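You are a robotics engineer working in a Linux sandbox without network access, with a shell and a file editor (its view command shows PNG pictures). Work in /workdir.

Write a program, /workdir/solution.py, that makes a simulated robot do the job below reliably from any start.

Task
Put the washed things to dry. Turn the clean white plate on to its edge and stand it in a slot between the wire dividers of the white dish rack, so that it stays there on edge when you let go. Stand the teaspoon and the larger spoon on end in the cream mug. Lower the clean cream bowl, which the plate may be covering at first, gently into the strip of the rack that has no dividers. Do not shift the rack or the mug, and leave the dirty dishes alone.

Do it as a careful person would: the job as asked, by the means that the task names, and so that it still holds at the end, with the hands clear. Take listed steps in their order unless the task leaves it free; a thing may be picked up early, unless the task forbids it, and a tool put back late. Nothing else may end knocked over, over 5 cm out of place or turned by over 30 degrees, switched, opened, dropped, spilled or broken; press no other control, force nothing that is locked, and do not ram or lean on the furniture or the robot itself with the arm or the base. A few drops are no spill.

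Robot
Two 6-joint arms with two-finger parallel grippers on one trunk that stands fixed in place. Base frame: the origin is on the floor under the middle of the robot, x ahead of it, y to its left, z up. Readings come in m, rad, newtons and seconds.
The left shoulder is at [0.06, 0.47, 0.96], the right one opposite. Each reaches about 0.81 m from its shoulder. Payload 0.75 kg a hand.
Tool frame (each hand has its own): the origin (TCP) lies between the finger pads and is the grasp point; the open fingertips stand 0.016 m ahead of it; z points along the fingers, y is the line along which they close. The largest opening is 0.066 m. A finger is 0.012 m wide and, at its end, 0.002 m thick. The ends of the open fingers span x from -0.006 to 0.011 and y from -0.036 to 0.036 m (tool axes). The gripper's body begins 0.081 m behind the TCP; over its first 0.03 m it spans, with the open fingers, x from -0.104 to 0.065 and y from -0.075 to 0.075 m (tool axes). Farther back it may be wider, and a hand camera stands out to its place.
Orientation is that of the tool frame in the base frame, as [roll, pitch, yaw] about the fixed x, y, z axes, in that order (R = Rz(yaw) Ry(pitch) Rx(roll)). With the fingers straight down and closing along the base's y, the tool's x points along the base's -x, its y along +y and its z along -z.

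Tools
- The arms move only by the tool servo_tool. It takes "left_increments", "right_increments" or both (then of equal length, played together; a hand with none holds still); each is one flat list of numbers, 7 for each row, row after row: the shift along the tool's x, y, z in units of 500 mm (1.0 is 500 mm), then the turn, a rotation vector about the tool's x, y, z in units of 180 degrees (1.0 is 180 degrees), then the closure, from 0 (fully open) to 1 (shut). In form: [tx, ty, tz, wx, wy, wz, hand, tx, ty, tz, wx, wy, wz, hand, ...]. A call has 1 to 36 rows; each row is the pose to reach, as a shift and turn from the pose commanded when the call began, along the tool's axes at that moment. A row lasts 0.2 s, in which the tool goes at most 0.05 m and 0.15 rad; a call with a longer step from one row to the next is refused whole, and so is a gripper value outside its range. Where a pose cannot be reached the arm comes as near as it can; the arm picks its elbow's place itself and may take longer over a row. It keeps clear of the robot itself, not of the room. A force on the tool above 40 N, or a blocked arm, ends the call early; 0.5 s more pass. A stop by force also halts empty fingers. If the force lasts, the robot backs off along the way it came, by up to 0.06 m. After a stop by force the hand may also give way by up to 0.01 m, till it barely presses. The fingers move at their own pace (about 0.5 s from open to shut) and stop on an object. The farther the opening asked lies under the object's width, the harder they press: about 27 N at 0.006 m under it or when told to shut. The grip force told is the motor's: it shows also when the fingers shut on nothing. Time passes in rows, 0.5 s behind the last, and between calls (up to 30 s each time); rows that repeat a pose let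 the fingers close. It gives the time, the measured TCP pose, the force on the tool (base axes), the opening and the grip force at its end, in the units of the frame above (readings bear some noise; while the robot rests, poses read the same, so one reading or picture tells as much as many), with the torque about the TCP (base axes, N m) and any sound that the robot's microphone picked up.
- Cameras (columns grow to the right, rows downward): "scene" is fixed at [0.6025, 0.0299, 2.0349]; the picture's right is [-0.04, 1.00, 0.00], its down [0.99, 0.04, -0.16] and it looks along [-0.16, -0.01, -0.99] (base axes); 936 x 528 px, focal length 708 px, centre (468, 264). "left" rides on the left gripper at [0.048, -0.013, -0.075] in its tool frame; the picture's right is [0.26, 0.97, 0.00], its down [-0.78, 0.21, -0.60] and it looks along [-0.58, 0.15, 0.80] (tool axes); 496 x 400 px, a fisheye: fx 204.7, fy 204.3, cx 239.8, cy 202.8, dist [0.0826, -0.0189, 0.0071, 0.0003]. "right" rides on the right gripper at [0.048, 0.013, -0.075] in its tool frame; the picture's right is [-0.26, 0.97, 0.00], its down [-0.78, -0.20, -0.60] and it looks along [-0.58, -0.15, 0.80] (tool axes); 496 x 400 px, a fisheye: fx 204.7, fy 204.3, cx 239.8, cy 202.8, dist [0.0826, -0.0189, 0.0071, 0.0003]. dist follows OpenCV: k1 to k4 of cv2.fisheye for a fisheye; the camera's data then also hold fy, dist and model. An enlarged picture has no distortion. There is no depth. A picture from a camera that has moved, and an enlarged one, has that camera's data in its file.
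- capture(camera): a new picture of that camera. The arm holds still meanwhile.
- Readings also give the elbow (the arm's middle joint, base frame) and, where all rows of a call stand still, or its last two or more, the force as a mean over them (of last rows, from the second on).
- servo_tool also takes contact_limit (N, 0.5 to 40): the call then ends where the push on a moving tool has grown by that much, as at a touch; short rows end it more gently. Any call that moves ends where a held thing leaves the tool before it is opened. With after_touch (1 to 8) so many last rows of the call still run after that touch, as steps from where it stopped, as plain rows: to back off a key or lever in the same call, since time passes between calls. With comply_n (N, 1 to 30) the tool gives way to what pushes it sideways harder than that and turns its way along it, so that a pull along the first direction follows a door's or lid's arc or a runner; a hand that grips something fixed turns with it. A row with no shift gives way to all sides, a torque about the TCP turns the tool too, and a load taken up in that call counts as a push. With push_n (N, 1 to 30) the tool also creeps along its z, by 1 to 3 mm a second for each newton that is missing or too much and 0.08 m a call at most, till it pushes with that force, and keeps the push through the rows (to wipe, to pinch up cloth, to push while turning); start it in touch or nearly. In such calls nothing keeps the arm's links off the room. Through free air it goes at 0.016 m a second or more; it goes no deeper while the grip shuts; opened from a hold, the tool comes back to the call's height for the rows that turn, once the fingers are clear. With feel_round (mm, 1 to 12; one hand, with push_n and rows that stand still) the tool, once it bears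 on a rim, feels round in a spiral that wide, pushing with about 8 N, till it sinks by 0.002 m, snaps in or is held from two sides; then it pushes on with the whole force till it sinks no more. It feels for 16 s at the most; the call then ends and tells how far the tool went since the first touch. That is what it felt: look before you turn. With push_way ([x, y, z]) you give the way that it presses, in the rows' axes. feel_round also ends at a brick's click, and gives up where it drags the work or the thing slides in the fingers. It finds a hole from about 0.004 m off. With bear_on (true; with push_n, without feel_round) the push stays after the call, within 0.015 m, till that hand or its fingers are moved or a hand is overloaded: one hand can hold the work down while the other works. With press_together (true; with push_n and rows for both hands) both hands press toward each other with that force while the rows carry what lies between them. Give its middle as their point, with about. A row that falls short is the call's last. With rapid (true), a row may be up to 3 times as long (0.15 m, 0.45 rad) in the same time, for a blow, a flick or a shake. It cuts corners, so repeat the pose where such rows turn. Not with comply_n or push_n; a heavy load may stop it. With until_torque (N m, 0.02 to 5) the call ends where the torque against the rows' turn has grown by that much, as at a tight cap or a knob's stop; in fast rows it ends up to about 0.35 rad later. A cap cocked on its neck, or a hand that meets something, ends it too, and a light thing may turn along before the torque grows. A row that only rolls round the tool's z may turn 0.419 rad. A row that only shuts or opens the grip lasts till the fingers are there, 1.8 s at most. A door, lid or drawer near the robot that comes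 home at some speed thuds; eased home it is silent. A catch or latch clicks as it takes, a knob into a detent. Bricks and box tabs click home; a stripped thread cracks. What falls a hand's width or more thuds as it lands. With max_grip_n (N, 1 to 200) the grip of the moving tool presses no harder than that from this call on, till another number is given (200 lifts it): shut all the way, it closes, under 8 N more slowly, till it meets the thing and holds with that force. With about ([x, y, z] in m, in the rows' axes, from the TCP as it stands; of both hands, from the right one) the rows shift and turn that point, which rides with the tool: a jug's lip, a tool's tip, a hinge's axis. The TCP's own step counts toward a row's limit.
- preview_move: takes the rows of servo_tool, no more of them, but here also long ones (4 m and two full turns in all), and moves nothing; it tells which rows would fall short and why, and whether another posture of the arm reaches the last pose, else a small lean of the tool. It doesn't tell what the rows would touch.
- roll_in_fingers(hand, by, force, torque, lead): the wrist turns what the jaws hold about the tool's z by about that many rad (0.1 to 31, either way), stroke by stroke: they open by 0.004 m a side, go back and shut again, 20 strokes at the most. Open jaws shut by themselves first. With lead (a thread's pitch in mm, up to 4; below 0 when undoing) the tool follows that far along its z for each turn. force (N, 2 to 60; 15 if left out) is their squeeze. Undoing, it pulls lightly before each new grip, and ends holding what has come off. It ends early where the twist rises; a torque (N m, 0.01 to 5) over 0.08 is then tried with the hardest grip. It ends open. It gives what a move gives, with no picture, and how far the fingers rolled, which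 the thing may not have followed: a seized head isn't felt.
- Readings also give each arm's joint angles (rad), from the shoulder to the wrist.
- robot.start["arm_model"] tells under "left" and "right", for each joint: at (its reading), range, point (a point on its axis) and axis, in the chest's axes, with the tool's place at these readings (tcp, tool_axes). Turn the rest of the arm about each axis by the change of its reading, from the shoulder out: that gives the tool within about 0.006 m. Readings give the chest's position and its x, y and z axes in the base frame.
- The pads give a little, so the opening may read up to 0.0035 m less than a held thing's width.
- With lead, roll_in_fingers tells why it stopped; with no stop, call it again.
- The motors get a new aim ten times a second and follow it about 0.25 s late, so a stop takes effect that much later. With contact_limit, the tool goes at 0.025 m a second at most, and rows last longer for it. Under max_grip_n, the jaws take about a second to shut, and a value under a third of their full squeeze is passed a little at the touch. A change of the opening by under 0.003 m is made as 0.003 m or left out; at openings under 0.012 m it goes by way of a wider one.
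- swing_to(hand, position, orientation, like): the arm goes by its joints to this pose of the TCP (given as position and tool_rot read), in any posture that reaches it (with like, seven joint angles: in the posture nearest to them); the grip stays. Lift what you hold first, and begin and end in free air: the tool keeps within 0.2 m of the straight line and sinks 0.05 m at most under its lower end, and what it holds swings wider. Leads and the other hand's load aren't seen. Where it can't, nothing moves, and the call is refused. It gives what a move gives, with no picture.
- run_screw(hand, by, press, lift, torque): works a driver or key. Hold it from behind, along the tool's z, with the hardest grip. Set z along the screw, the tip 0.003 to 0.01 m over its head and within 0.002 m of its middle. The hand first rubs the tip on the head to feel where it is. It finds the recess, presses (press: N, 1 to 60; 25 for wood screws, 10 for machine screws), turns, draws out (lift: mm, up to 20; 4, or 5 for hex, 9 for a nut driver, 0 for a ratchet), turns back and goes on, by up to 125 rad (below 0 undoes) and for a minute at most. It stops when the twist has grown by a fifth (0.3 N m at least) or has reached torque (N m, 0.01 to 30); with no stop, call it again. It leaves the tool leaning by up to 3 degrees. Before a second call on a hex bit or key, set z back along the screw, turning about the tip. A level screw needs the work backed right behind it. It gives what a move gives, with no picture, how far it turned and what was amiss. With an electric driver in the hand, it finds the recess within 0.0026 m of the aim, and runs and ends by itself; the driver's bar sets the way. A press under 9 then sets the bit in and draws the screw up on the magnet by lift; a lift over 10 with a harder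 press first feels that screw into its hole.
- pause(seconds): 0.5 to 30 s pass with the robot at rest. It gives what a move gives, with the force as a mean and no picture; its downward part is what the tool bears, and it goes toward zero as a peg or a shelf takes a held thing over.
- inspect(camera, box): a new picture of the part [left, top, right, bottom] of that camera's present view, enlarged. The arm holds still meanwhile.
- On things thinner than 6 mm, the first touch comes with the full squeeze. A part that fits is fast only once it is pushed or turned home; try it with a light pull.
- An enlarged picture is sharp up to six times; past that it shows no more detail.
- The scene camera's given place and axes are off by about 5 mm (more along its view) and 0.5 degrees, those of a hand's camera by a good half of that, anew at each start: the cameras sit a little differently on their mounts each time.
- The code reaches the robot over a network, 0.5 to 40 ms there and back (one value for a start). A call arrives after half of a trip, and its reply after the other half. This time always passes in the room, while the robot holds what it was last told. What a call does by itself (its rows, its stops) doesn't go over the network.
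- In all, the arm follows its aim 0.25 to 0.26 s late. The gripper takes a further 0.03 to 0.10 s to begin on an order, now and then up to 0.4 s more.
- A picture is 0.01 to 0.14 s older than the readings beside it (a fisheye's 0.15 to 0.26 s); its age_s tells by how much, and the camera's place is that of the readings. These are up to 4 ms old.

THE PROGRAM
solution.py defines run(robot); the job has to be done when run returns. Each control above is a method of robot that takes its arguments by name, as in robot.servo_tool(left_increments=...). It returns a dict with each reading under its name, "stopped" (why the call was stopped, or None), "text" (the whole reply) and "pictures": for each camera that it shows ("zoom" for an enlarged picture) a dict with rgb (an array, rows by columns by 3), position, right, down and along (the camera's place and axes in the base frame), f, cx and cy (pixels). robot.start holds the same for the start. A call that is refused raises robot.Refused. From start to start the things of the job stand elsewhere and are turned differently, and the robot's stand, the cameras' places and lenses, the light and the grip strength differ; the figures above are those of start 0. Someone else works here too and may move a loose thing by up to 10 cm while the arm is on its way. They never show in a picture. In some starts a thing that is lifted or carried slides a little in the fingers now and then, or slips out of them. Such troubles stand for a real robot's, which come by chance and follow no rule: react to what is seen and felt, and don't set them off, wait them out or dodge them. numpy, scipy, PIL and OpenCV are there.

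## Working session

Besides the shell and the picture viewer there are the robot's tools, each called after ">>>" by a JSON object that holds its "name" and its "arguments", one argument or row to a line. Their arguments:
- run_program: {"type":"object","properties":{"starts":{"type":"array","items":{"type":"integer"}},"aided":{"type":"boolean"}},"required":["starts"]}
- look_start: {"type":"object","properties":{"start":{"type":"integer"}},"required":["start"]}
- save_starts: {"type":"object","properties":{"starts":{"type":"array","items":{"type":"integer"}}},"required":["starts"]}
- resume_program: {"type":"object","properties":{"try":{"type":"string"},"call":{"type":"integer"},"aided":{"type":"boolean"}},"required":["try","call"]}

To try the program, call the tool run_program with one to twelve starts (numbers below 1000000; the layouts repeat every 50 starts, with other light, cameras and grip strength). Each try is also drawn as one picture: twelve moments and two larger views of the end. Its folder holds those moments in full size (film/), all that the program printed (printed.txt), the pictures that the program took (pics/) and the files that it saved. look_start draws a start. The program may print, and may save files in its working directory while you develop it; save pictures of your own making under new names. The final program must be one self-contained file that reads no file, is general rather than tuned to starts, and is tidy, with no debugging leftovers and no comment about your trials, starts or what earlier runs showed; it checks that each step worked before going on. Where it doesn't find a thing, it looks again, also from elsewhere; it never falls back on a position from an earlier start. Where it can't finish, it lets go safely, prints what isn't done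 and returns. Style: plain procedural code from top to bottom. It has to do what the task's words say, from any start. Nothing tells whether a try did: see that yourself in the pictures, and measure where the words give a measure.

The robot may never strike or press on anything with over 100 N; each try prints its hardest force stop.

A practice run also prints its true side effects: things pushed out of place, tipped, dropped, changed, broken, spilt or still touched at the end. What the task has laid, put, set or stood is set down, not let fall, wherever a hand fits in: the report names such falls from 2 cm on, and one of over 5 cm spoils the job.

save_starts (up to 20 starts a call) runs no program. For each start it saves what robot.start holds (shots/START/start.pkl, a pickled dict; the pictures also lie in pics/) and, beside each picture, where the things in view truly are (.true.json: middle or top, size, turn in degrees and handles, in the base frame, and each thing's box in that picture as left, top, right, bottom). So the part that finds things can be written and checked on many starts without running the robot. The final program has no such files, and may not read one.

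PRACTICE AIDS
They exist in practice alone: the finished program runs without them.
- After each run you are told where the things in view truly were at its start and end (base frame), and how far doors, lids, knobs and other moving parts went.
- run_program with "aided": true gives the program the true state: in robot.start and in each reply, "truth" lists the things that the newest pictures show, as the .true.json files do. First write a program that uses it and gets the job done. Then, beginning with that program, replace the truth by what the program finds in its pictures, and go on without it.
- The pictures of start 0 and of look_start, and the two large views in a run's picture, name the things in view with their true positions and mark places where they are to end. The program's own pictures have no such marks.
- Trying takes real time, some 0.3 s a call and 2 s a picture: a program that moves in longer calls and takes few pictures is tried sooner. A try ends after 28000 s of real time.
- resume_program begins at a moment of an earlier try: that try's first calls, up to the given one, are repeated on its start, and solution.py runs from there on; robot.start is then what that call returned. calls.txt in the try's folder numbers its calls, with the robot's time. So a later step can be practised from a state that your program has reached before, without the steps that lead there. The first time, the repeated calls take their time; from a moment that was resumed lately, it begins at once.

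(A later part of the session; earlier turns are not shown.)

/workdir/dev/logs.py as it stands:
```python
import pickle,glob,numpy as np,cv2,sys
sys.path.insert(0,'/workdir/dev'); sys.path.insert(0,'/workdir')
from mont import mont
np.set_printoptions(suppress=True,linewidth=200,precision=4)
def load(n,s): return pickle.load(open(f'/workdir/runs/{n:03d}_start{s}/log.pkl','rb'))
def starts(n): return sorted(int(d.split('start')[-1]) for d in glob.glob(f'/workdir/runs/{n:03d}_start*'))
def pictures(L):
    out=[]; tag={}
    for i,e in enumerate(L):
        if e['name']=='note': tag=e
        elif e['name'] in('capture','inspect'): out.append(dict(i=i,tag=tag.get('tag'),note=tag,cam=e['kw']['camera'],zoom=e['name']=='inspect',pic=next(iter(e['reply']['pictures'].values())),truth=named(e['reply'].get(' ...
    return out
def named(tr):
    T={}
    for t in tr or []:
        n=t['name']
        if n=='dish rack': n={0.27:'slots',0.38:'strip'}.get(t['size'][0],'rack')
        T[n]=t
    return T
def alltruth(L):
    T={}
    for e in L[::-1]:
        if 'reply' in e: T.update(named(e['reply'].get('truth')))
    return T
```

>>> {"name": "run_program", "arguments": {
  "starts": [150,151,152,153,155,156,157,158,159,160,162,163],
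  "aided": true
}}

```text
start 150: the program ran to its end; ended at 780 s after 637 calls; force stops 0; side effects: none; picture: runs/046_start150/film.png
truly, at the start (base frame, m): side plate middle [0.56, 0.38, 0.972], turned -90.0 degrees; dish rack top [0.548, 0.04, 0.924], turned -90.0 degrees; teaspoon middle [0.427, -0.264, 0.907], turned -172.0 degrees; drying mug top [0.603, -0.372, 0.907], turned -88.0 degrees; spoon middle [0.409, -0.345, 0.909], turned -180.0 degrees; cereal bowl middle [0.56, 0.38, 0.934], turned -90.0 degrees; dish rack top [0.417, 0.0, 0.924], turned -90.0 degrees; spray bottle trigger middle [0.464, 0.661, 1.125], turned to -0.0 degrees (shut 0.0, open 20.0); spray bottle middle [0.5, 0.655, 1.035], turned -10.0 degrees; mug middle [0.604, -0.39, 0.947], turned -88.0 degrees; dishwasher program dial middle [0.363, -0.413, 0.782], turned to 0.0 degrees (shut 0.0, open 240.0); kitchen scale tare button middle [0.399, 0.765, 0.919], slid to -0.0 (shut 0.0, open 0.002); dish cloth middle [0.49, -0.747, 0.904], its own corners [[0.353, -0.63, 0.903], [0.367, -0.881, 0.904], [0.626, -0.867, 0.905], [0.609, -0.611, 0.903]], 100% lying open
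truly, at the end (base frame, m): side plate middle [0.543, 0.147, 1.021], turned -12.0 degrees; dish rack top [0.548, 0.04, 0.924], turned -90.0 degrees; teaspoon middle [0.616, -0.352, 0.973], turned -123.0 degrees; drying mug top [0.603, -0.372, 0.907], turned -88.0 degrees; spoon middle [0.597, -0.344, 0.984], turned -93.0 degrees; cereal bowl middle [0.423, -0.029, 0.958], turned -178.0 degrees; dish rack top [0.417, 0.0, 0.924], turned -90.0 degrees; spray bottle trigger middle [0.464, 0.661, 1.125], turned to -0.0 degrees (shut 0.0, open 20.0); spray bottle middle [0.5, 0.655, 1.035], turned -10.0 degrees; mug middle [0.603, -0.39, 0.947], turned -88.0 degrees; front ring knob middle [0.713, -0.359, 0.913], turned to 0.0 degrees (shut 0.0, open 270.0); dishwasher program dial middle [0.363, -0.413, 0.782], turned to 0.0 degrees (shut 0.0, open 240.0)
truly, parts that move: spray bottle trigger turns from 0 (shut) to 20 (open) degrees: -0 at the start, -0 to -0 on the way, -0 at the end; dishwasher program dial turns from 0 (shut) to 240 (open) degrees: 0 at the start, 0 to 0 on the way, 0 at the end; kitchen scale tare button slides from 0 (shut) to 2 (open) mm: -0 at the start, -0 to -0 on the way, -0 at the end; front ring knob turns from 0 (shut) to 270 (open) degrees: 0 at the start, 0 to 0 on the way, 0 at the end; top drawer slides from 0 (shut) to 475 (open) mm: 0 at the start, 0 to 0 on the way, 0 at the end; kettle switch turns from 0 (shut) to 14 (open) degrees: 0 at the start, 0 to 0 on the way, 0 at the end; second drawer slides from 0 (shut) to 475 (open) mm: 0 at the start, 0 to 0 on the way, 0 at the end; back ring knob turns from 0 (shut) to 270 (open) degrees: 0 at the start, 0 to 0 on the way, 0 at the end

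start 151: the program ran to its end; ended at 774 s after 619 calls; force stops 0; side effects: none; picture: runs/046_start151/film.png
truly, at the start (base frame, m): side plate middle [0.46, 0.38, 0.972], turned -90.0 degrees; dish rack top [0.351, -0.044, 0.924], turned 85.0 degrees; teaspoon middle [0.37, -0.32, 0.907], turned -180.0 degrees; drying mug top [0.48, -0.3, 0.907], turned -90.0 degrees; spoon middle [0.309, -0.345, 0.909], turned -180.0 degrees; dish rack top [0.485, -0.015, 0.924], turned 85.0 degrees; mug middle [0.48, -0.318, 0.947], turned -90.0 degrees; dish rack middle [0.402, -0.008, 0.963], turned 85.0 degrees; dish cloth middle [0.39, -0.747, 0.904], its own corners [[0.253, -0.63, 0.903], [0.267, -0.881, 0.904], [0.526, -0.867, 0.905], [0.509, -0.611, 0.903]], 100% lying open; front ring knob middle [0.613, -0.359, 0.913], turned to 0.0 degrees (shut 0.0, open 270.0)
truly, at the end (base frame, m): side plate middle [0.365, -0.042, 1.022], turned -6.0 degrees; dish rack top [0.353, -0.043, 0.924], turned 84.0 degrees; teaspoon middle [0.489, -0.276, 0.973], turned -118.0 degrees; spoon middle [0.465, -0.277, 0.983], turned -67.0 degrees; cereal bowl middle [0.493, 0.107, 0.958], turned -112.0 degrees; dish rack top [0.487, -0.016, 0.924], turned 84.0 degrees; spray bottle middle [0.4, 0.655, 1.035], turned -10.0 degrees; mug middle [0.48, -0.318, 0.947], turned -90.0 degrees; front ring knob middle [0.613, -0.359, 0.913], turned to 0.0 degrees (shut 0.0, open 270.0)
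truly, parts that move: front ring knob turns from 0 (shut) to 270 (open) degrees: 0 at the start, 0 to 0 on the way, 0 at the end; spray bottle trigger turns from 0 (shut) to 20 (open) degrees: -0 at the start, -0 to -0 on the way, -0 at the end; back ring knob turns from 0 (shut) to 270 (open) degrees: 0 at the start, 0 to 0 on the way, 0 at the end; kitchen scale tare button slides from 0 (shut) to 2 (open) mm: -0 at the start, -0 to -0 on the way, -0 at the end; top drawer slides from 0 (shut) to 475 (open) mm: 0 at the start, 0 to 0 on the way, 0 at the end; kettle switch turns from 0 (shut) to 14 (open) degrees: 0 at the start, 0 to 0 on the way, 0 at the end; second drawer slides from 0 (shut) to 475 (open) mm: 0 at the start, 0 to 0 on the way, 0 at the end; cooker hood light button slides from 0 (shut) to 2 (open) mm: -0 at the start, -0 to -0 on the way, -0 at the end

start 152: the program ran to its end; ended at 706 s after 531 calls; force stops 0; side effects: none; picture: runs/046_start152/film.png
truly, at the start (base frame, m): side plate middle [0.46, 0.38, 0.972], turned -90.0 degrees; dish rack top [0.448, 0.04, 0.924], turned -90.0 degrees; teaspoon middle [0.322, -0.436, 0.907], turned -151.0 degrees; spoon middle [0.309, -0.345, 0.909], turned -180.0 degrees; cereal bowl middle [0.46, 0.38, 0.934], turned -90.0 degrees; dish rack top [0.317, 0.0, 0.924], turned -90.0 degrees; spray bottle trigger middle [0.364, 0.661, 1.125], turned to -0.0 degrees (shut 0.0, open 20.0); spray bottle middle [0.4, 0.655, 1.035], turned -10.0 degrees; mug middle [0.48, -0.318, 0.947], turned -90.0 degrees; kitchen scale tare button middle [0.299, 0.765, 0.919], slid to -0.0 (shut 0.0, open 0.002); dishwasher program dial middle [0.263, -0.413, 0.782], turned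 to 0.0 degrees (shut 0.0, open 240.0); dish cloth middle [0.39, -0.747, 0.904], its own corners [[0.253, -0.63, 0.903], [0.267, -0.881, 0.904], [0.526, -0.867, 0.905], [0.509, -0.611, 0.903]], 100% lying open; dishwasher power button middle [0.272, -0.355, 0.776], slid to -0.0 (shut 0.0, open 0.002); front ring knob middle [0.613, -0.359, 0.913], turned to 0.0 degrees (shut 0.0, open 270.0); kitchen scale middle [0.385, 0.82, 0.909], turned -90.0 degrees; kettle switch middle [0.596, 0.718, 0.938], turned to 0.0 degrees (shut 0.0, open 14.0)
truly, at the end (base frame, m): side plate middle [0.449, 0.116, 1.02], turned -8.0 degrees; dish rack top [0.448, 0.039, 0.924], turned -90.0 degrees; teaspoon middle [0.478, -0.275, 0.973], turned -86.0 degrees; drying mug top [0.48, -0.3, 0.907], turned -90.0 degrees; spoon middle [0.458, -0.284, 0.983], turned -45.0 degrees; cereal bowl middle [0.323, -0.06, 0.958], turned 39.0 degrees; dish rack top [0.317, -0.001, 0.924], turned -90.0 degrees; spray bottle trigger middle [0.364, 0.661, 1.125], turned to -0.0 degrees (shut 0.0, open 20.0); spray bottle middle [0.4, 0.655, 1.035], turned -10.0 degrees; mug middle [0.48, -0.318, 0.947], turned -90.0 degrees; front ring knob middle [0.613, -0.359, 0.913], turned to 0.0 degrees (shut 0.0, open 270.0); cooker hood low fan button middle [0.604, -0.428, 1.562], slid to -0.0 (shut 0.0, open 0.002); cooker hood high fan button middle [0.604, -0.463, 1.562], slid to -0.0 (shut 0.0, open 0.002); cooker hood light button middle [0.604, -0.378, 1.562], slid to -0.0 (shut 0.0, open 0.002); dishwasher program dial middle [0.263, -0.413, 0.782], turned to 0.0 degrees (shut 0.0, open 240.0)
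truly, parts that move: spray bottle trigger turns from 0 (shut) to 20 (open) degrees: -0 at the start, -0 to -0 on the way, -0 at the end; kitchen scale tare button slides from 0 (shut) to 2 (open) mm: -0 at the start, -0 to -0 on the way, -0 at the end; dishwasher program dial turns from 0 (shut) to 240 (open) degrees: 0 at the start, 0 to 0 on the way, 0 at the end; dishwasher power button slides from 0 (shut) to 2 (open) mm: -0 at the start, -0 to -0 on the way, -0 at the end; front ring knob turns from 0 (shut) to 270 (open) degrees: 0 at the start, 0 to 0 on the way, 0 at the end; kettle switch turns from 0 (shut) to 14 (open) degrees: 0 at the start, 0 to 0 on the way, 0 at the end; back ring knob turns from 0 (shut) to 270 (open) degrees: 0 at the start, 0 to 0 on the way, 0 at the end; cooker hood low fan button slides from 0 (shut) to 2 (open) mm: -0 at the start, -0 to -0 on the way, -0 at the end

start 153: the program ran to its end; ended at 961 s after 771 calls; force stops 0; side effects: none; picture: runs/046_start153/film.png
truly, at the start (base frame, m): side plate middle [0.46, 0.33, 0.972], turned -90.0 degrees; dish rack top [0.448, -0.01, 0.924], turned -90.0 degrees; teaspoon middle [0.325, -0.309, 0.907], turned -15.0 degrees; spoon middle [0.309, -0.395, 0.909], turned -180.0 degrees; cereal bowl middle [0.46, 0.33, 0.934], turned -90.0 degrees; dish rack top [0.317, -0.05, 0.924], turned -90.0 degrees; spray bottle trigger middle [0.364, 0.611, 1.125], turned to -0.0 degrees (shut 0.0, open 20.0); spray bottle middle [0.4, 0.605, 1.035], turned -10.0 degrees; mug middle [0.507, -0.391, 0.947], turned 88.0 degrees; kitchen scale tare button middle [0.299, 0.715, 0.919], slid to -0.0 (shut 0.0, open 0.002); dishwasher program dial middle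 [0.263, -0.463, 0.782], turned to 0.0 degrees (shut 0.0, open 240.0); kitchen scale middle [0.385, 0.77, 0.909], turned -90.0 degrees; front ring knob middle [0.613, -0.409, 0.913], turned to 0.0 degrees (shut 0.0, open 270.0); kettle switch middle [0.596, 0.668, 0.938], turned to 0.0 degrees (shut 0.0, open 14.0); dish cloth middle [0.39, -0.797, 0.904], its own corners [[0.253, -0.68, 0.903], [0.267, -0.931, 0.904], [0.526, -0.917, 0.905], [0.509, -0.661, 0.903]], 100% lying open; back ring knob middle [0.613, -0.289, 0.913], turned to 0.0 degrees (shut 0.0, open 270.0)
truly, at the end (base frame, m): side plate middle [0.442, 0.097, 1.02], turned -8.0 degrees; dish rack top [0.448, -0.01, 0.924], turned -90.0 degrees; teaspoon middle [0.51, -0.385, 0.972], turned -95.0 degrees; spoon middle [0.495, -0.383, 0.983], turned -80.0 degrees; cereal bowl middle [0.336, -0.075, 0.968], turned -156.0 degrees; dish rack top [0.317, -0.05, 0.924], turned -90.0 degrees; spray bottle middle [0.4, 0.605, 1.035], turned -10.0 degrees; mug middle [0.507, -0.391, 0.947], turned 88.0 degrees; cooker hood low fan button middle [0.604, -0.479, 1.562], slid to -0.0 (shut 0.0, open 0.002); cooker hood high fan button middle [0.604, -0.514, 1.562], slid to -0.0 (shut 0.0, open 0.002); cooker hood light button middle [0.604, -0.429, 1.562], slid to -0.0 (shut 0.0, open 0.002); front ring knob middle [0.613, -0.409, 0.913], turned to 0.0 degrees (shut 0.0, open 270.0)
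truly, parts that move: spray bottle trigger turns from 0 (shut) to 20 (open) degrees: -0 at the start, -0 to -0 on the way, -0 at the end; kitchen scale tare button slides from 0 (shut) to 2 (open) mm: -0 at the start, -0 to -0 on the way, -0 at the end; dishwasher program dial turns from 0 (shut) to 240 (open) degrees: 0 at the start, 0 to 0 on the way, 0 at the end; front ring knob turns from 0 (shut) to 270 (open) degrees: 0 at the start, 0 to 0 on the way, 0 at the end; kettle switch turns from 0 (shut) to 14 (open) degrees: 0 at the start, 0 to 0 on the way, 0 at the end; back ring knob turns from 0 (shut) to 270 (open) degrees: 0 at the start, 0 to 0 on the way, 0 at the end; dishwasher power button slides from 0 (shut) to 2 (open) mm: -0 at the start, -0 to -0 on the way, -0 at the end; cooker hood light button slides from 0 (shut) to 2 (open) mm: -0 at the start, -0 to -0 on the way, -0 at the end

start 155: the program ran to its end; ended at 1078 s after 814 calls; force stops 0; side effects: none; picture: runs/046_start155/film.png
truly, at the start (base frame, m): side plate middle [0.46, 0.43, 0.972], turned -90.0 degrees; dish rack top [0.448, 0.09, 0.924], turned -90.0 degrees; teaspoon middle [0.395, -0.385, 0.907], turned 169.0 degrees; drying mug top [0.48, -0.25, 0.907], turned -90.0 degrees; spoon middle [0.309, -0.295, 0.909], turned -180.0 degrees; cereal bowl middle [0.46, 0.43, 0.934], turned -90.0 degrees; dish rack top [0.317, 0.05, 0.924], turned -90.0 degrees; dish rack middle [0.4, 0.05, 0.963], turned -90.0 degrees; dish cloth middle [0.39, -0.697, 0.904], its own corners [[0.253, -0.58, 0.903], [0.267, -0.831, 0.904], [0.526, -0.817, 0.905], [0.509, -0.561, 0.903]], 100% lying open; mug middle [0.48, -0.268, 0.947], turned -90.0 degrees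; dishwasher program dial middle [0.263, -0.363, 0.782], turned to 0.0 degrees (shut 0.0, open 240.0); dishwasher power button middle [0.272, -0.305, 0.776], slid to -0.0 (shut 0.0, open 0.002); dishwasher start button middle [0.272, -0.641, 0.776], slid to -0.0 (shut 0.0, open 0.002); front ring knob middle [0.613, -0.309, 0.913], turned to 0.0 degrees (shut 0.0, open 270.0)
truly, at the end (base frame, m): side plate middle [0.454, 0.103, 1.02], turned -8.0 degrees; dish rack top [0.448, 0.085, 0.924], turned -90.0 degrees; teaspoon middle [0.501, -0.244, 0.972], turned 178.0 degrees; drying mug top [0.478, -0.249, 0.907], turned -95.0 degrees; spoon middle [0.498, -0.267, 0.983], turned 147.0 degrees; cereal bowl middle [0.326, -0.082, 0.958], turned 180.0 degrees; dish rack top [0.317, 0.046, 0.924], turned -90.0 degrees; spray bottle middle [0.4, 0.705, 1.035], turned -10.0 degrees; mug middle [0.476, -0.267, 0.947], turned -95.0 degrees; front ring knob middle [0.613, -0.309, 0.913], turned to 0.0 degrees (shut 0.0, open 270.0)
truly, parts that move: dishwasher program dial turns from 0 (shut) to 240 (open) degrees: 0 at the start, 0 to 0 on the way, 0 at the end; dishwasher power button slides from 0 (shut) to 2 (open) mm: -0 at the start, -0 to -0 on the way, -0 at the end; dishwasher start button slides from 0 (shut) to 2 (open) mm: -0 at the start, -0 to -0 on the way, -0 at the end; front ring knob turns from 0 (shut) to 270 (open) degrees: 0 at the start, 0 to 0 on the way, 0 at the end; spray bottle trigger turns from 0 (shut) to 20 (open) degrees: -0 at the start, -0 to -0 on the way, -0 at the end; back ring knob turns from 0 (shut) to 270 (open) degrees: 0 at the start, 0 to 0 on the way, 0 at the end; kitchen scale tare button slides from 0 (shut) to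 2 (open) mm: -0 at the start, -0 to -0 on the way, -0 at the end; top drawer slides from 0 (shut) to 475 (open) mm: 0 at the start, 0 to 0 on the way, 0 at the end

start 156: the program ran to its end; ended at 625 s after 484 calls; force stops 0; side effects: none; picture: runs/046_start156/film.png
truly, at the start (base frame, m): side plate middle [0.51, 0.38, 0.972], turned -90.0 degrees; dish rack top [0.395, -0.035, 0.924], turned 91.0 degrees; teaspoon middle [0.375, -0.436, 0.907], turned 174.0 degrees; drying mug top [0.523, -0.375, 0.907], turned -80.0 degrees; spoon middle [0.359, -0.345, 0.909], turned -180.0 degrees; dish rack top [0.525, 0.007, 0.924], turned 91.0 degrees; spray bottle trigger middle [0.414, 0.661, 1.125], turned to -0.0 degrees (shut 0.0, open 20.0); spray bottle middle [0.45, 0.655, 1.035], turned -10.0 degrees; mug middle [0.526, -0.393, 0.947], turned -80.0 degrees; dishwasher program dial middle [0.313, -0.413, 0.782], turned to 0.0 degrees (shut 0.0, open 240.0); kitchen scale tare button middle [0.349, 0.765, 0.919], slid to -0.0 (shut 0.0, open 0.002); dish cloth middle [0.44, -0.747, 0.904], its own corners [[0.303, -0.63, 0.903], [0.317, -0.881, 0.904], [0.576, -0.867, 0.905], [0.559, -0.611, 0.903]], 100% lying open; kitchen scale middle [0.435, 0.82, 0.909], turned -90.0 degrees
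truly, at the end (base frame, m): side plate middle [0.395, -0.032, 1.024], turned 0.0 degrees; dish rack top [0.395, -0.035, 0.924], turned 91.0 degrees; teaspoon middle [0.537, -0.358, 0.971], turned -124.0 degrees; drying mug top [0.523, -0.375, 0.907], turned -80.0 degrees; spoon middle [0.511, -0.347, 0.985], turned -87.0 degrees; cereal bowl middle [0.517, 0.128, 0.958], turned -124.0 degrees; dish rack top [0.525, 0.007, 0.924], turned 91.0 degrees; spray bottle middle [0.45, 0.655, 1.035], turned -10.0 degrees; mug middle [0.526, -0.393, 0.947], turned -80.0 degrees; front ring knob middle [0.663, -0.359, 0.913], turned to 0.0 degrees (shut 0.0, open 270.0)
truly, parts that move: spray bottle trigger turns from 0 (shut) to 20 (open) degrees: -0 at the start, -0 to -0 on the way, -0 at the end; dishwasher program dial turns from 0 (shut) to 240 (open) degrees: 0 at the start, 0 to 0 on the way, 0 at the end; kitchen scale tare button slides from 0 (shut) to 2 (open) mm: -0 at the start, -0 to -0 on the way, -0 at the end; back ring knob turns from 0 (shut) to 270 (open) degrees: 0 at the start, 0 to 0 on the way, 0 at the end; front ring knob turns from 0 (shut) to 270 (open) degrees: 0 at the start, 0 to 0 on the way, 0 at the end; top drawer slides from 0 (shut) to 475 (open) mm: 0 at the start, 0 to 0 on the way, 0 at the end; kettle switch turns from 0 (shut) to 14 (open) degrees: 0 at the start, 0 to 0 on the way, 0 at the end; second drawer slides from 0 (shut) to 475 (open) mm: 0 at the start, 0 to 0 on the way, 0 at the end

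start 157: the program ran to its end; ended at 723 s after 504 calls; force stops 0; side effects: none; picture: runs/046_start157/film.png
truly, at the start (base frame, m): side plate middle [0.46, 0.43, 0.972], turned -90.0 degrees; dish rack top [0.448, 0.09, 0.924], turned -90.0 degrees; teaspoon middle [0.37, -0.27, 0.907], turned -180.0 degrees; drying mug top [0.468, -0.39, 0.907], turned 170.0 degrees; spoon middle [0.309, -0.295, 0.909], turned -180.0 degrees; cereal bowl middle [0.46, 0.43, 0.934], turned -90.0 degrees; dish rack top [0.317, 0.05, 0.924], turned -90.0 degrees; mug middle [0.45, -0.387, 0.947], turned 170.0 degrees; dish rack middle [0.4, 0.05, 0.963], turned -90.0 degrees; dish cloth middle [0.39, -0.697, 0.904], its own corners [[0.253, -0.58, 0.903], [0.267, -0.831, 0.904], [0.526, -0.817, 0.905], [0.509, -0.561, 0.903]], 100% lying open; dishwasher program dial middle [0.263, -0.363, 0.782], turned to 0.0 degrees (shut 0.0, open 240.0); front ring knob middle [0.613, -0.309, 0.913], turned to 0.0 degrees (shut 0.0, open 270.0)
truly, at the end (base frame, m): side plate middle [0.433, 0.107, 1.02], turned -8.0 degrees; dish rack top [0.448, 0.09, 0.924], turned -90.0 degrees; teaspoon middle [0.487, -0.384, 0.968], turned -108.0 degrees; drying mug top [0.468, -0.39, 0.907], turned 170.0 degrees; spoon middle [0.494, -0.385, 0.983], turned -175.0 degrees; cereal bowl middle [0.323, -0.075, 0.958], turned 95.0 degrees; dish rack top [0.317, 0.05, 0.924], turned -90.0 degrees; spray bottle trigger middle [0.364, 0.711, 1.125], turned to -0.0 degrees (shut 0.0, open 20.0); mug middle [0.45, -0.387, 0.947], turned 170.0 degrees; spray bottle middle [0.4, 0.705, 1.035], turned -10.0 degrees; front ring knob middle [0.613, -0.309, 0.913], turned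 to 0.0 degrees (shut 0.0, open 270.0); dishwasher program dial middle [0.263, -0.363, 0.782], turned to 0.0 degrees (shut 0.0, open 240.0)
truly, parts that move: dishwasher program dial turns from 0 (shut) to 240 (open) degrees: 0 at the start, 0 to 0 on the way, 0 at the end; front ring knob turns from 0 (shut) to 270 (open) degrees: 0 at the start, 0 to 0 on the way, 0 at the end; spray bottle trigger turns from 0 (shut) to 20 (open) degrees: -0 at the start, -0 to -0 on the way, -0 at the end; back ring knob turns from 0 (shut) to 270 (open) degrees: 0 at the start, 0 to 0 on the way, 0 at the end; kitchen scale tare button slides from 0 (shut) to 2 (open) mm: -0 at the start, -0 to -0 on the way, -0 at the end; top drawer slides from 0 (shut) to 475 (open) mm: 0 at the start, 0 to 0 on the way, 0 at the end; kettle switch turns from 0 (shut) to 14 (open) degrees: 0 at the start, 0 to 0 on the way, 0 at the end; second drawer slides from 0 (shut) to 475 (open) mm: 0 at the start, 0 to 0 on the way, 0 at the end

start 158: the program ran to its end; ended at 637 s after 487 calls; force stops 0; side effects: none; picture: runs/046_start158/film.png
truly, at the start (base frame, m): side plate middle [0.51, 0.38, 0.972], turned -90.0 degrees; dish rack top [0.498, 0.04, 0.924], turned -90.0 degrees; teaspoon middle [0.42, -0.32, 0.907], turned -180.0 degrees; spoon middle [0.359, -0.345, 0.909], turned -180.0 degrees; cereal bowl middle [0.51, 0.38, 0.934], turned -90.0 degrees; dish rack top [0.367, 0.0, 0.924], turned -90.0 degrees; spray bottle trigger middle [0.414, 0.661, 1.125], turned to -0.0 degrees (shut 0.0, open 20.0); spray bottle middle [0.45, 0.655, 1.035], turned -10.0 degrees; mug middle [0.554, -0.316, 0.947], turned -77.0 degrees; dishwasher program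 dial middle [0.313, -0.413, 0.782], turned to 0.0 degrees (shut 0.0, open 240.0); kitchen scale tare button middle [0.349, 0.765, 0.919], slid to -0.0 (shut 0.0, open 0.002); dishwasher power button middle [0.322, -0.355, 0.776], slid to -0.0 (shut 0.0, open 0.002); dish cloth middle [0.44, -0.747, 0.904], its own corners [[0.303, -0.63, 0.903], [0.317, -0.881, 0.904], [0.576, -0.867, 0.905], [0.559, -0.611, 0.903]], 100% lying open; kitchen scale middle [0.435, 0.82, 0.909], turned -90.0 degrees
truly, at the end (base frame, m): side plate middle [0.498, 0.117, 1.02], turned -8.0 degrees; dish rack top [0.498, 0.04, 0.924], turned -90.0 degrees; teaspoon middle [0.565, -0.281, 0.972], turned -140.0 degrees; drying mug top [0.55, -0.299, 0.907], turned -77.0 degrees; spoon middle [0.576, -0.307, 0.983], turned 171.0 degrees; cereal bowl middle [0.373, -0.058, 0.958], turned -179.0 degrees; dish rack top [0.367, 0.0, 0.924], turned -90.0 degrees; spray bottle trigger middle [0.414, 0.661, 1.125], turned to -0.0 degrees (shut 0.0, open 20.0); spray bottle middle [0.45, 0.655, 1.035], turned -10.0 degrees; mug middle [0.554, -0.316, 0.947], turned -77.0 degrees; front ring knob middle [0.663, -0.359, 0.913], turned to 0.0 degrees (shut 0.0, open 270.0); dishwasher program dial middle [0.313, -0.413, 0.782], turned to 0.0 degrees (shut 0.0, open 240.0)
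truly, parts that move: spray bottle trigger turns from 0 (shut) to 20 (open) degrees: -0 at the start, -0 to -0 on the way, -0 at the end; dishwasher program dial turns from 0 (shut) to 240 (open) degrees: 0 at the start, 0 to 0 on the way, 0 at the end; kitchen scale tare button slides from 0 (shut) to 2 (open) mm: -0 at the start, -0 to -0 on the way, -0 at the end; dishwasher power button slides from 0 (shut) to 2 (open) mm: -0 at the start, -0 to -0 on the way, -0 at the end; back ring knob turns from 0 (shut) to 270 (open) degrees: 0 at the start, 0 to 0 on the way, 0 at the end; front ring knob turns from 0 (shut) to 270 (open) degrees: 0 at the start, 0 to 0 on the way, 0 at the end; top drawer slides from 0 (shut) to 475 (open) mm: 0 at the start, 0 to 0 on the way, 0 at the end; second drawer slides from 0 (shut) to 475 (open) mm: 0 at the start, 0 to 0 on the way, 0 at the end

start 159: the program ran to its end; ended at 805 s after 661 calls; force stops 0; side effects: none; picture: runs/046_start159/film.png
truly, at the start (base frame, m): side plate middle [0.56, 0.38, 0.972], turned -90.0 degrees; dish rack top [0.548, 0.04, 0.924], turned -90.0 degrees; teaspoon middle [0.578, -0.284, 0.907], turned -138.0 degrees; drying mug top [0.613, -0.39, 0.907], turned -95.0 degrees; spoon middle [0.409, -0.345, 0.909], turned -180.0 degrees; cereal bowl middle [0.56, 0.38, 0.934], turned -90.0 degrees; dish rack top [0.417, 0.0, 0.924], turned -90.0 degrees; dishwasher program dial middle [0.363, -0.413, 0.782], turned to 0.0 degrees (shut 0.0, open 240.0); mug middle [0.611, -0.408, 0.947], turned -95.0 degrees; dish rack middle [0.5, 0.0, 0.963], turned -90.0 degrees; dish cloth middle [0.49, -0.747, 0.904], its own corners [[0.353, -0.63, 0.903], [0.367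, -0.881, 0.904], [0.626, -0.867, 0.905], [0.609, -0.611, 0.903]], 100% lying open
truly, at the end (base frame, m): side plate middle [0.556, 0.136, 1.02], turned -9.0 degrees; dish rack top [0.547, 0.029, 0.924], turned -91.0 degrees; teaspoon middle [0.618, -0.376, 0.966], turned -166.0 degrees; drying mug top [0.613, -0.39, 0.907], turned -95.0 degrees; spoon middle [0.643, -0.388, 0.985], turned -153.0 degrees; cereal bowl middle [0.421, -0.038, 0.958], turned -176.0 degrees; dish rack top [0.415, -0.009, 0.924], turned -91.0 degrees; spray bottle trigger middle [0.464, 0.661, 1.125], turned to -0.0 degrees (shut 0.0, open 20.0); mug middle [0.611, -0.408, 0.947], turned -95.0 degrees; spray bottle middle [0.5, 0.655, 1.035], turned -10.0 degrees; front ring knob middle [0.713, -0.359, 0.913], turned to 0.0 degrees (shut 0.0, open 270.0); dishwasher program dial middle [0.363, -0.413, 0.782], turned to 0.0 degrees (shut 0.0, open 240.0); cooker hood low fan button middle [0.704, -0.428, 1.562], slid to -0.0 (shut 0.0, open 0.002); cooker hood high fan button middle [0.704, -0.463, 1.562], slid to -0.0 (shut 0.0, open 0.002)
truly, parts that move: dishwasher program dial turns from 0 (shut) to 240 (open) degrees: 0 at the start, 0 to 0 on the way, 0 at the end; dishwasher power button slides from 0 (shut) to 2 (open) mm: -0 at the start, -0 to -0 on the way, -0 at the end; front ring knob turns from 0 (shut) to 270 (open) degrees: 0 at the start, 0 to 0 on the way, 0 at the end; cooker hood low fan button slides from 0 (shut) to 2 (open) mm: -0 at the start, -0 to -0 on the way, -0 at the end; cooker hood high fan button slides from 0 (shut) to 2 (open) mm: -0 at the start, -0 to -0 on the way, -0 at the end; spray bottle trigger turns from 0 (shut) to 20 (open) degrees: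 -0 at the start, -0 to -0 on the way, -0 at the end; kitchen scale tare button slides from 0 (shut) to 2 (open) mm: -0 at the start, -0 to -0 on the way, -0 at the end; top drawer slides from 0 (shut) to 475 (open) mm: 0 at the start, 0 to 0 on the way, 0 at the end

start 160: the program ran to its end; ended at 660 s after 506 calls; force stops 0; side effects: none; picture: runs/046_start160/film.png
truly, at the start (base frame, m): side plate middle [0.51, 0.38, 0.972], turned -90.0 degrees; dish rack top [0.498, 0.04, 0.924], turned -90.0 degrees; teaspoon middle [0.361, -0.405, 0.907], turned -179.0 degrees; drying mug top [0.552, -0.355, 0.907], turned 131.0 degrees; spoon middle [0.359, -0.345, 0.909], turned -180.0 degrees; cereal bowl middle [0.51, 0.38, 0.934], turned -90.0 degrees; dish rack top [0.367, 0.0, 0.924], turned -90.0 degrees; spray bottle trigger middle [0.414, 0.661, 1.125], turned to -0.0 degrees (shut 0.0, open 20.0); spray bottle middle [0.45, 0.655, 1.035], turned -10.0 degrees; mug middle [0.54, -0.342, 0.947], turned 131.0 degrees; kitchen scale tare button middle [0.349, 0.765, 0.919], slid to -0.0 (shut 0.0, open 0.002); dishwasher program dial middle [0.313, -0.413, 0.782], turned to 0.0 degrees (shut 0.0, open 240.0); dish cloth middle [0.44, -0.747, 0.904], its own corners [[0.303, -0.63, 0.903], [0.317, -0.881, 0.904], [0.576, -0.867, 0.905], [0.559, -0.611, 0.903]], 100% lying open; kitchen scale middle [0.435, 0.82, 0.909], turned -90.0 degrees
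truly, at the end (base frame, m): side plate middle [0.505, 0.115, 1.02], turned -8.0 degrees; dish rack top [0.498, 0.038, 0.924], turned -90.0 degrees; teaspoon middle [0.559, -0.332, 0.972], turned -114.0 degrees; drying mug top [0.552, -0.355, 0.907], turned 131.0 degrees; spoon middle [0.537, -0.332, 0.983], turned -68.0 degrees; cereal bowl middle [0.373, -0.06, 0.958], turned 178.0 degrees; dish rack top [0.367, -0.002, 0.924], turned -90.0 degrees; spray bottle trigger middle [0.414, 0.661, 1.125], turned to -0.0 degrees (shut 0.0, open 20.0); mug middle [0.54, -0.342, 0.947], turned 131.0 degrees; spray bottle middle [0.45, 0.655, 1.035], turned -10.0 degrees; front ring knob middle [0.663, -0.359, 0.913], turned to 0.0 degrees (shut 0.0, open 270.0); cooker hood low fan button middle [0.654, -0.428, 1.562], slid to -0.0 (shut 0.0, open 0.002); cooker hood light button middle [0.654, -0.378, 1.562], slid to -0.0 (shut 0.0, open 0.002); cooker hood high fan button middle [0.654, -0.463, 1.562], slid to -0.0 (shut 0.0, open 0.002)
truly, parts that move: spray bottle trigger turns from 0 (shut) to 20 (open) degrees: -0 at the start, -0 to -0 on the way, -0 at the end; kitchen scale tare button slides from 0 (shut) to 2 (open) mm: -0 at the start, -0 to -0 on the way, -0 at the end; dishwasher program dial turns from 0 (shut) to 240 (open) degrees: 0 at the start, 0 to 0 on the way, 0 at the end; back ring knob turns from 0 (shut) to 270 (open) degrees: 0 at the start, 0 to 0 on the way, 0 at the end; front ring knob turns from 0 (shut) to 270 (open) degrees: 0 at the start, 0 to 0 on the way, 0 at the end; cooker hood low fan button slides from 0 (shut) to 2 (open) mm: -0 at the start, -0 to -0 on the way, -0 at the end; cooker hood high fan button slides from 0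 (shut) to 2 (open) mm: -0 at the start, -0 to -0 on the way, -0 at the end; cooker hood light button slides from 0 (shut) to 2 (open) mm: -0 at the start, -0 to -0 on the way, -0 at the end

start 162: the program ran to its end; ended at 608 s after 480 calls; force stops 0; side effects: none; picture: runs/046_start162/film.png
truly, at the start (base frame, m): side plate middle [0.51, 0.33, 0.972], turned -90.0 degrees; dish rack top [0.498, -0.01, 0.924], turned -90.0 degrees; teaspoon middle [0.362, -0.458, 0.907], turned -4.0 degrees; spoon middle [0.359, -0.395, 0.909], turned -180.0 degrees; cereal bowl middle [0.51, 0.33, 0.934], turned -90.0 degrees; dish rack top [0.367, -0.05, 0.924], turned -90.0 degrees; spray bottle middle [0.45, 0.605, 1.035], turned -10.0 degrees; mug middle [0.523, -0.399, 0.947], turned -75.0 degrees; kitchen scale tare button middle [0.349, 0.715, 0.919], slid to -0.0 (shut 0.0, open 0.002); dishwasher program dial middle [0.313, -0.463, 0.782], turned to 0.0 degrees (shut 0.0, open 240.0); dishwasher power button middle [0.322, -0.405, 0.776], slid to -0.0 (shut 0.0, open 0.002); kitchen scale middle [0.435, 0.77, 0.909], turned -90.0 degrees; dish cloth middle [0.44, -0.797, 0.904], its own corners [[0.303, -0.68, 0.903], [0.317, -0.931, 0.904], [0.576, -0.917, 0.905], [0.559, -0.661, 0.903]], 100% lying open; front ring knob middle [0.663, -0.409, 0.913], turned to 0.0 degrees (shut 0.0, open 270.0)
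truly, at the end (base frame, m): side plate middle [0.506, 0.091, 1.02], turned -9.0 degrees; dish rack top [0.498, -0.016, 0.924], turned -90.0 degrees; teaspoon middle [0.517, -0.36, 0.971], turned -101.0 degrees; drying mug top [0.518, -0.382, 0.907], turned -75.0 degrees; spoon middle [0.511, -0.356, 0.983], turned -83.0 degrees; cereal bowl middle [0.373, -0.085, 0.958], turned -179.0 degrees; dish rack top [0.367, -0.055, 0.924], turned -90.0 degrees; spray bottle trigger middle [0.414, 0.611, 1.125], turned to -0.0 degrees (shut 0.0, open 20.0); mug middle [0.523, -0.399, 0.947], turned -75.0 degrees; spray bottle middle [0.45, 0.605, 1.035], turned -10.0 degrees; front ring knob middle [0.663, -0.409, 0.913], turned to 0.0 degrees (shut 0.0, open 270.0); cooker hood low fan button middle [0.654, -0.479, 1.562], slid to -0.0 (shut 0.0, open 0.002); cooker hood high fan button middle [0.654, -0.514, 1.562], slid to -0.0 (shut 0.0, open 0.002); cooker hood light button middle [0.654, -0.429, 1.562], slid to -0.0 (shut 0.0, open 0.002); dishwasher program dial middle [0.313, -0.463, 0.782], turned to 0.0 degrees (shut 0.0, open 240.0)
truly, parts that move: kitchen scale tare button slides from 0 (shut) to 2 (open) mm: -0 at the start, -0 to -0 on the way, -0 at the end; dishwasher program dial turns from 0 (shut) to 240 (open) degrees: 0 at the start, 0 to 0 on the way, 0 at the end; dishwasher power button slides from 0 (shut) to 2 (open) mm: -0 at the start, -0 to -0 on the way, -0 at the end; front ring knob turns from 0 (shut) to 270 (open) degrees: 0 at the start, 0 to 0 on the way, 0 at the end; spray bottle trigger turns from 0 (shut) to 20 (open) degrees: -0 at the start, -0 to -0 on the way, -0 at the end; cooker hood low fan button slides from 0 (shut)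 to 2 (open) mm: -0 at the start, -0 to -0 on the way, -0 at the end; cooker hood high fan button slides from 0 (shut) to 2 (open) mm: -0 at the start, -0 to -0 on the way, -0 at the end; cooker hood light button slides from 0 (shut) to 2 (open) mm: -0 at the start, -0 to -0 on the way, -0 at the end

start 163: the program ran to its end; ended at 626 s after 502 calls; force stops 0; side effects: none; picture: runs/046_start163/film.png
truly, at the start (base frame, m): side plate middle [0.51, 0.33, 0.972], turned -90.0 degrees; dish rack top [0.498, -0.01, 0.924], turned -90.0 degrees; teaspoon middle [0.444, -0.492, 0.907], turned 10.0 degrees; drying mug top [0.549, -0.384, 0.907], turned 81.0 degrees; spoon middle [0.359, -0.395, 0.909], turned -180.0 degrees; cereal bowl middle [0.51, 0.33, 0.934], turned -90.0 degrees; dish rack top [0.367, -0.05, 0.924], turned -90.0 degrees; spray bottle trigger middle [0.414, 0.611, 1.125], turned to -0.0 degrees (shut 0.0, open 20.0); spray bottle middle [0.45, 0.605, 1.035], turned -10.0 degrees; mug middle [0.552, -0.366, 0.947], turned 81.0 degrees; kitchen scale tare button middle [0.349, 0.715, 0.919], slid to -0.0 (shut 0.0, open 0.002); dishwasher program dial middle [0.313, -0.463, 0.782], turned to 0.0 degrees (shut 0.0, open 240.0); kitchen scale middle [0.435, 0.77, 0.909], turned -90.0 degrees; dish cloth middle [0.44, -0.797, 0.904], its own corners [[0.303, -0.68, 0.903], [0.317, -0.931, 0.904], [0.576, -0.917, 0.905], [0.559, -0.661, 0.903]], 100% lying open; front ring knob middle [0.663, -0.409, 0.913], turned to 0.0 degrees (shut 0.0, open 270.0)
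truly, at the end (base frame, m): side plate middle [0.495, 0.097, 1.021], turned -10.0 degrees; dish rack top [0.498, -0.01, 0.924], turned -90.0 degrees; teaspoon middle [0.559, -0.363, 0.972], turned -118.0 degrees; drying mug top [0.549, -0.384, 0.907], turned 81.0 degrees; spoon middle [0.544, -0.358, 0.983], turned -81.0 degrees; cereal bowl middle [0.373, -0.079, 0.958], turned 180.0 degrees; dish rack top [0.367, -0.05, 0.924], turned -90.0 degrees; spray bottle middle [0.45, 0.605, 1.035], turned -10.0 degrees; mug middle [0.552, -0.366, 0.947], turned 81.0 degrees; front ring knob middle [0.663, -0.409, 0.913], turned to 0.0 degrees (shut 0.0, open 270.0); dishwasher program dial middle [0.313, -0.463, 0.782], turned to 0.0 degrees (shut 0.0, open 240.0); cooker hood low fan button middle [0.654, -0.479, 1.562], slid to -0.0 (shut 0.0, open 0.002); cooker hood light button middle [0.654, -0.429, 1.562], slid to -0.0 (shut 0.0, open 0.002); cooker hood high fan button middle [0.654, -0.514, 1.562], slid to -0.0 (shut 0.0, open 0.002)
truly, parts that move: spray bottle trigger turns from 0 (shut) to 20 (open) degrees: -0 at the start, -0 to -0 on the way, -0 at the end; kitchen scale tare button slides from 0 (shut) to 2 (open) mm: -0 at the start, -0 to -0 on the way, -0 at the end; dishwasher program dial turns from 0 (shut) to 240 (open) degrees: 0 at the start, 0 to 0 on the way, 0 at the end; front ring knob turns from 0 (shut) to 270 (open) degrees: 0 at the start, 0 to 0 on the way, 0 at the end; cooker hood low fan button slides from 0 (shut) to 2 (open) mm: -0 at the start, -0 to -0 on the way, -0 at the end; cooker hood light button slides from 0 (shut) to 2 (open) mm: -0 at the start, -0 to -0 on the way, -0 at the end; cooker hood high fan button slides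 from 0 (shut) to 2 (open) mm: -0 at the start, -0 to -0 on the way, -0 at the end; back ring knob turns from 0 (shut) to 270 (open) degrees: 0 at the start, 0 to 0 on the way, 0 at the end
```

```bash
cd /workdir && ls && python3 dev/res.py 46
```

```text
dev
pics
runs
shots
solution.py
src
src_old1
src_old2
src_old3
src_old4
src_old5
src_old6
src_old7
src_old8
start0
view
150 pl 43,147 z120 t81 | bo -77,-29 z58 t0 | tea r24 z73 sp r28 z84 | rack 0 mug 1 | spoon did not go right down
151 pl 35,38 z122 t90 | bo -76,-122 z58 t0 | tea r25 z73 sp r27 z83 | rack 2 mug 0 | SLIP
152 pl 48,117 z120 t81 | bo -77,-59 z58 t0 | tea r25 z73 sp r27 z83 | rack 1 mug 0 | SLIP
153 pl 41,147 z120 t81 | bo -64,-24 z68 t20 | tea r24 z72 sp r28 z83 | rack 0 mug 0 | there is no room to put teaspoon in ; there is no room to put teaspoon in ; there is no room to put teaspoon in ; there is no room to put teaspoon in ; there is no room to put teaspoon in ; there is no room to put teaspoon in ; SLIP
155 pl 53,56 z120 t81 | bo -74,-128 z58 t0 | tea r23 z72 sp r27 z83 | rack 4 mug 4 | SLIP ; fingers did not get a good hold of tea ; fingers did not get a good hold of tea ; SLIP ; fingers did not get a good hold of spo
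156 pl 47,36 z124 t90 | bo -77,-121 z58 t0 | tea r22 z71 sp r30 z85 | rack 0 mug 0 | 
157 pl 32,56 z120 t81 | bo -77,-125 z58 t0 | tea r20 z68 sp r26 z83 | rack 0 mug 0 | left arm found no clear route ; left arm found no clear route ; left arm found no clear route ; left arm found no clear route ; bowl has been moved
158 pl 47,117 z120 t81 | bo -77,-58 z58 t0 | tea r23 z72 sp r27 z83 | rack 0 mug 0 | 
159 pl 55,147 z120 t81 | bo -76,-28 z58 t0 | tea r15 z66 sp r30 z85 | rack 9 mug 0 | fingers did not get a good hold of spo ; spoon did not go right down
160 pl 54,117 z120 t81 | bo -77,-57 z58 t0 | tea r24 z72 sp r27 z83 | rack 2 mug 0 | 
162 pl 55,146 z120 t81 | bo -77,-30 z58 t0 | tea r21 z71 sp r26 z83 | rack 4 mug 0 | 
163 pl 44,147 z120 t81 | bo -77,-28 z58 t0 | tea r22 z72 sp r26 z83 | rack 0 mug 0 | 
```

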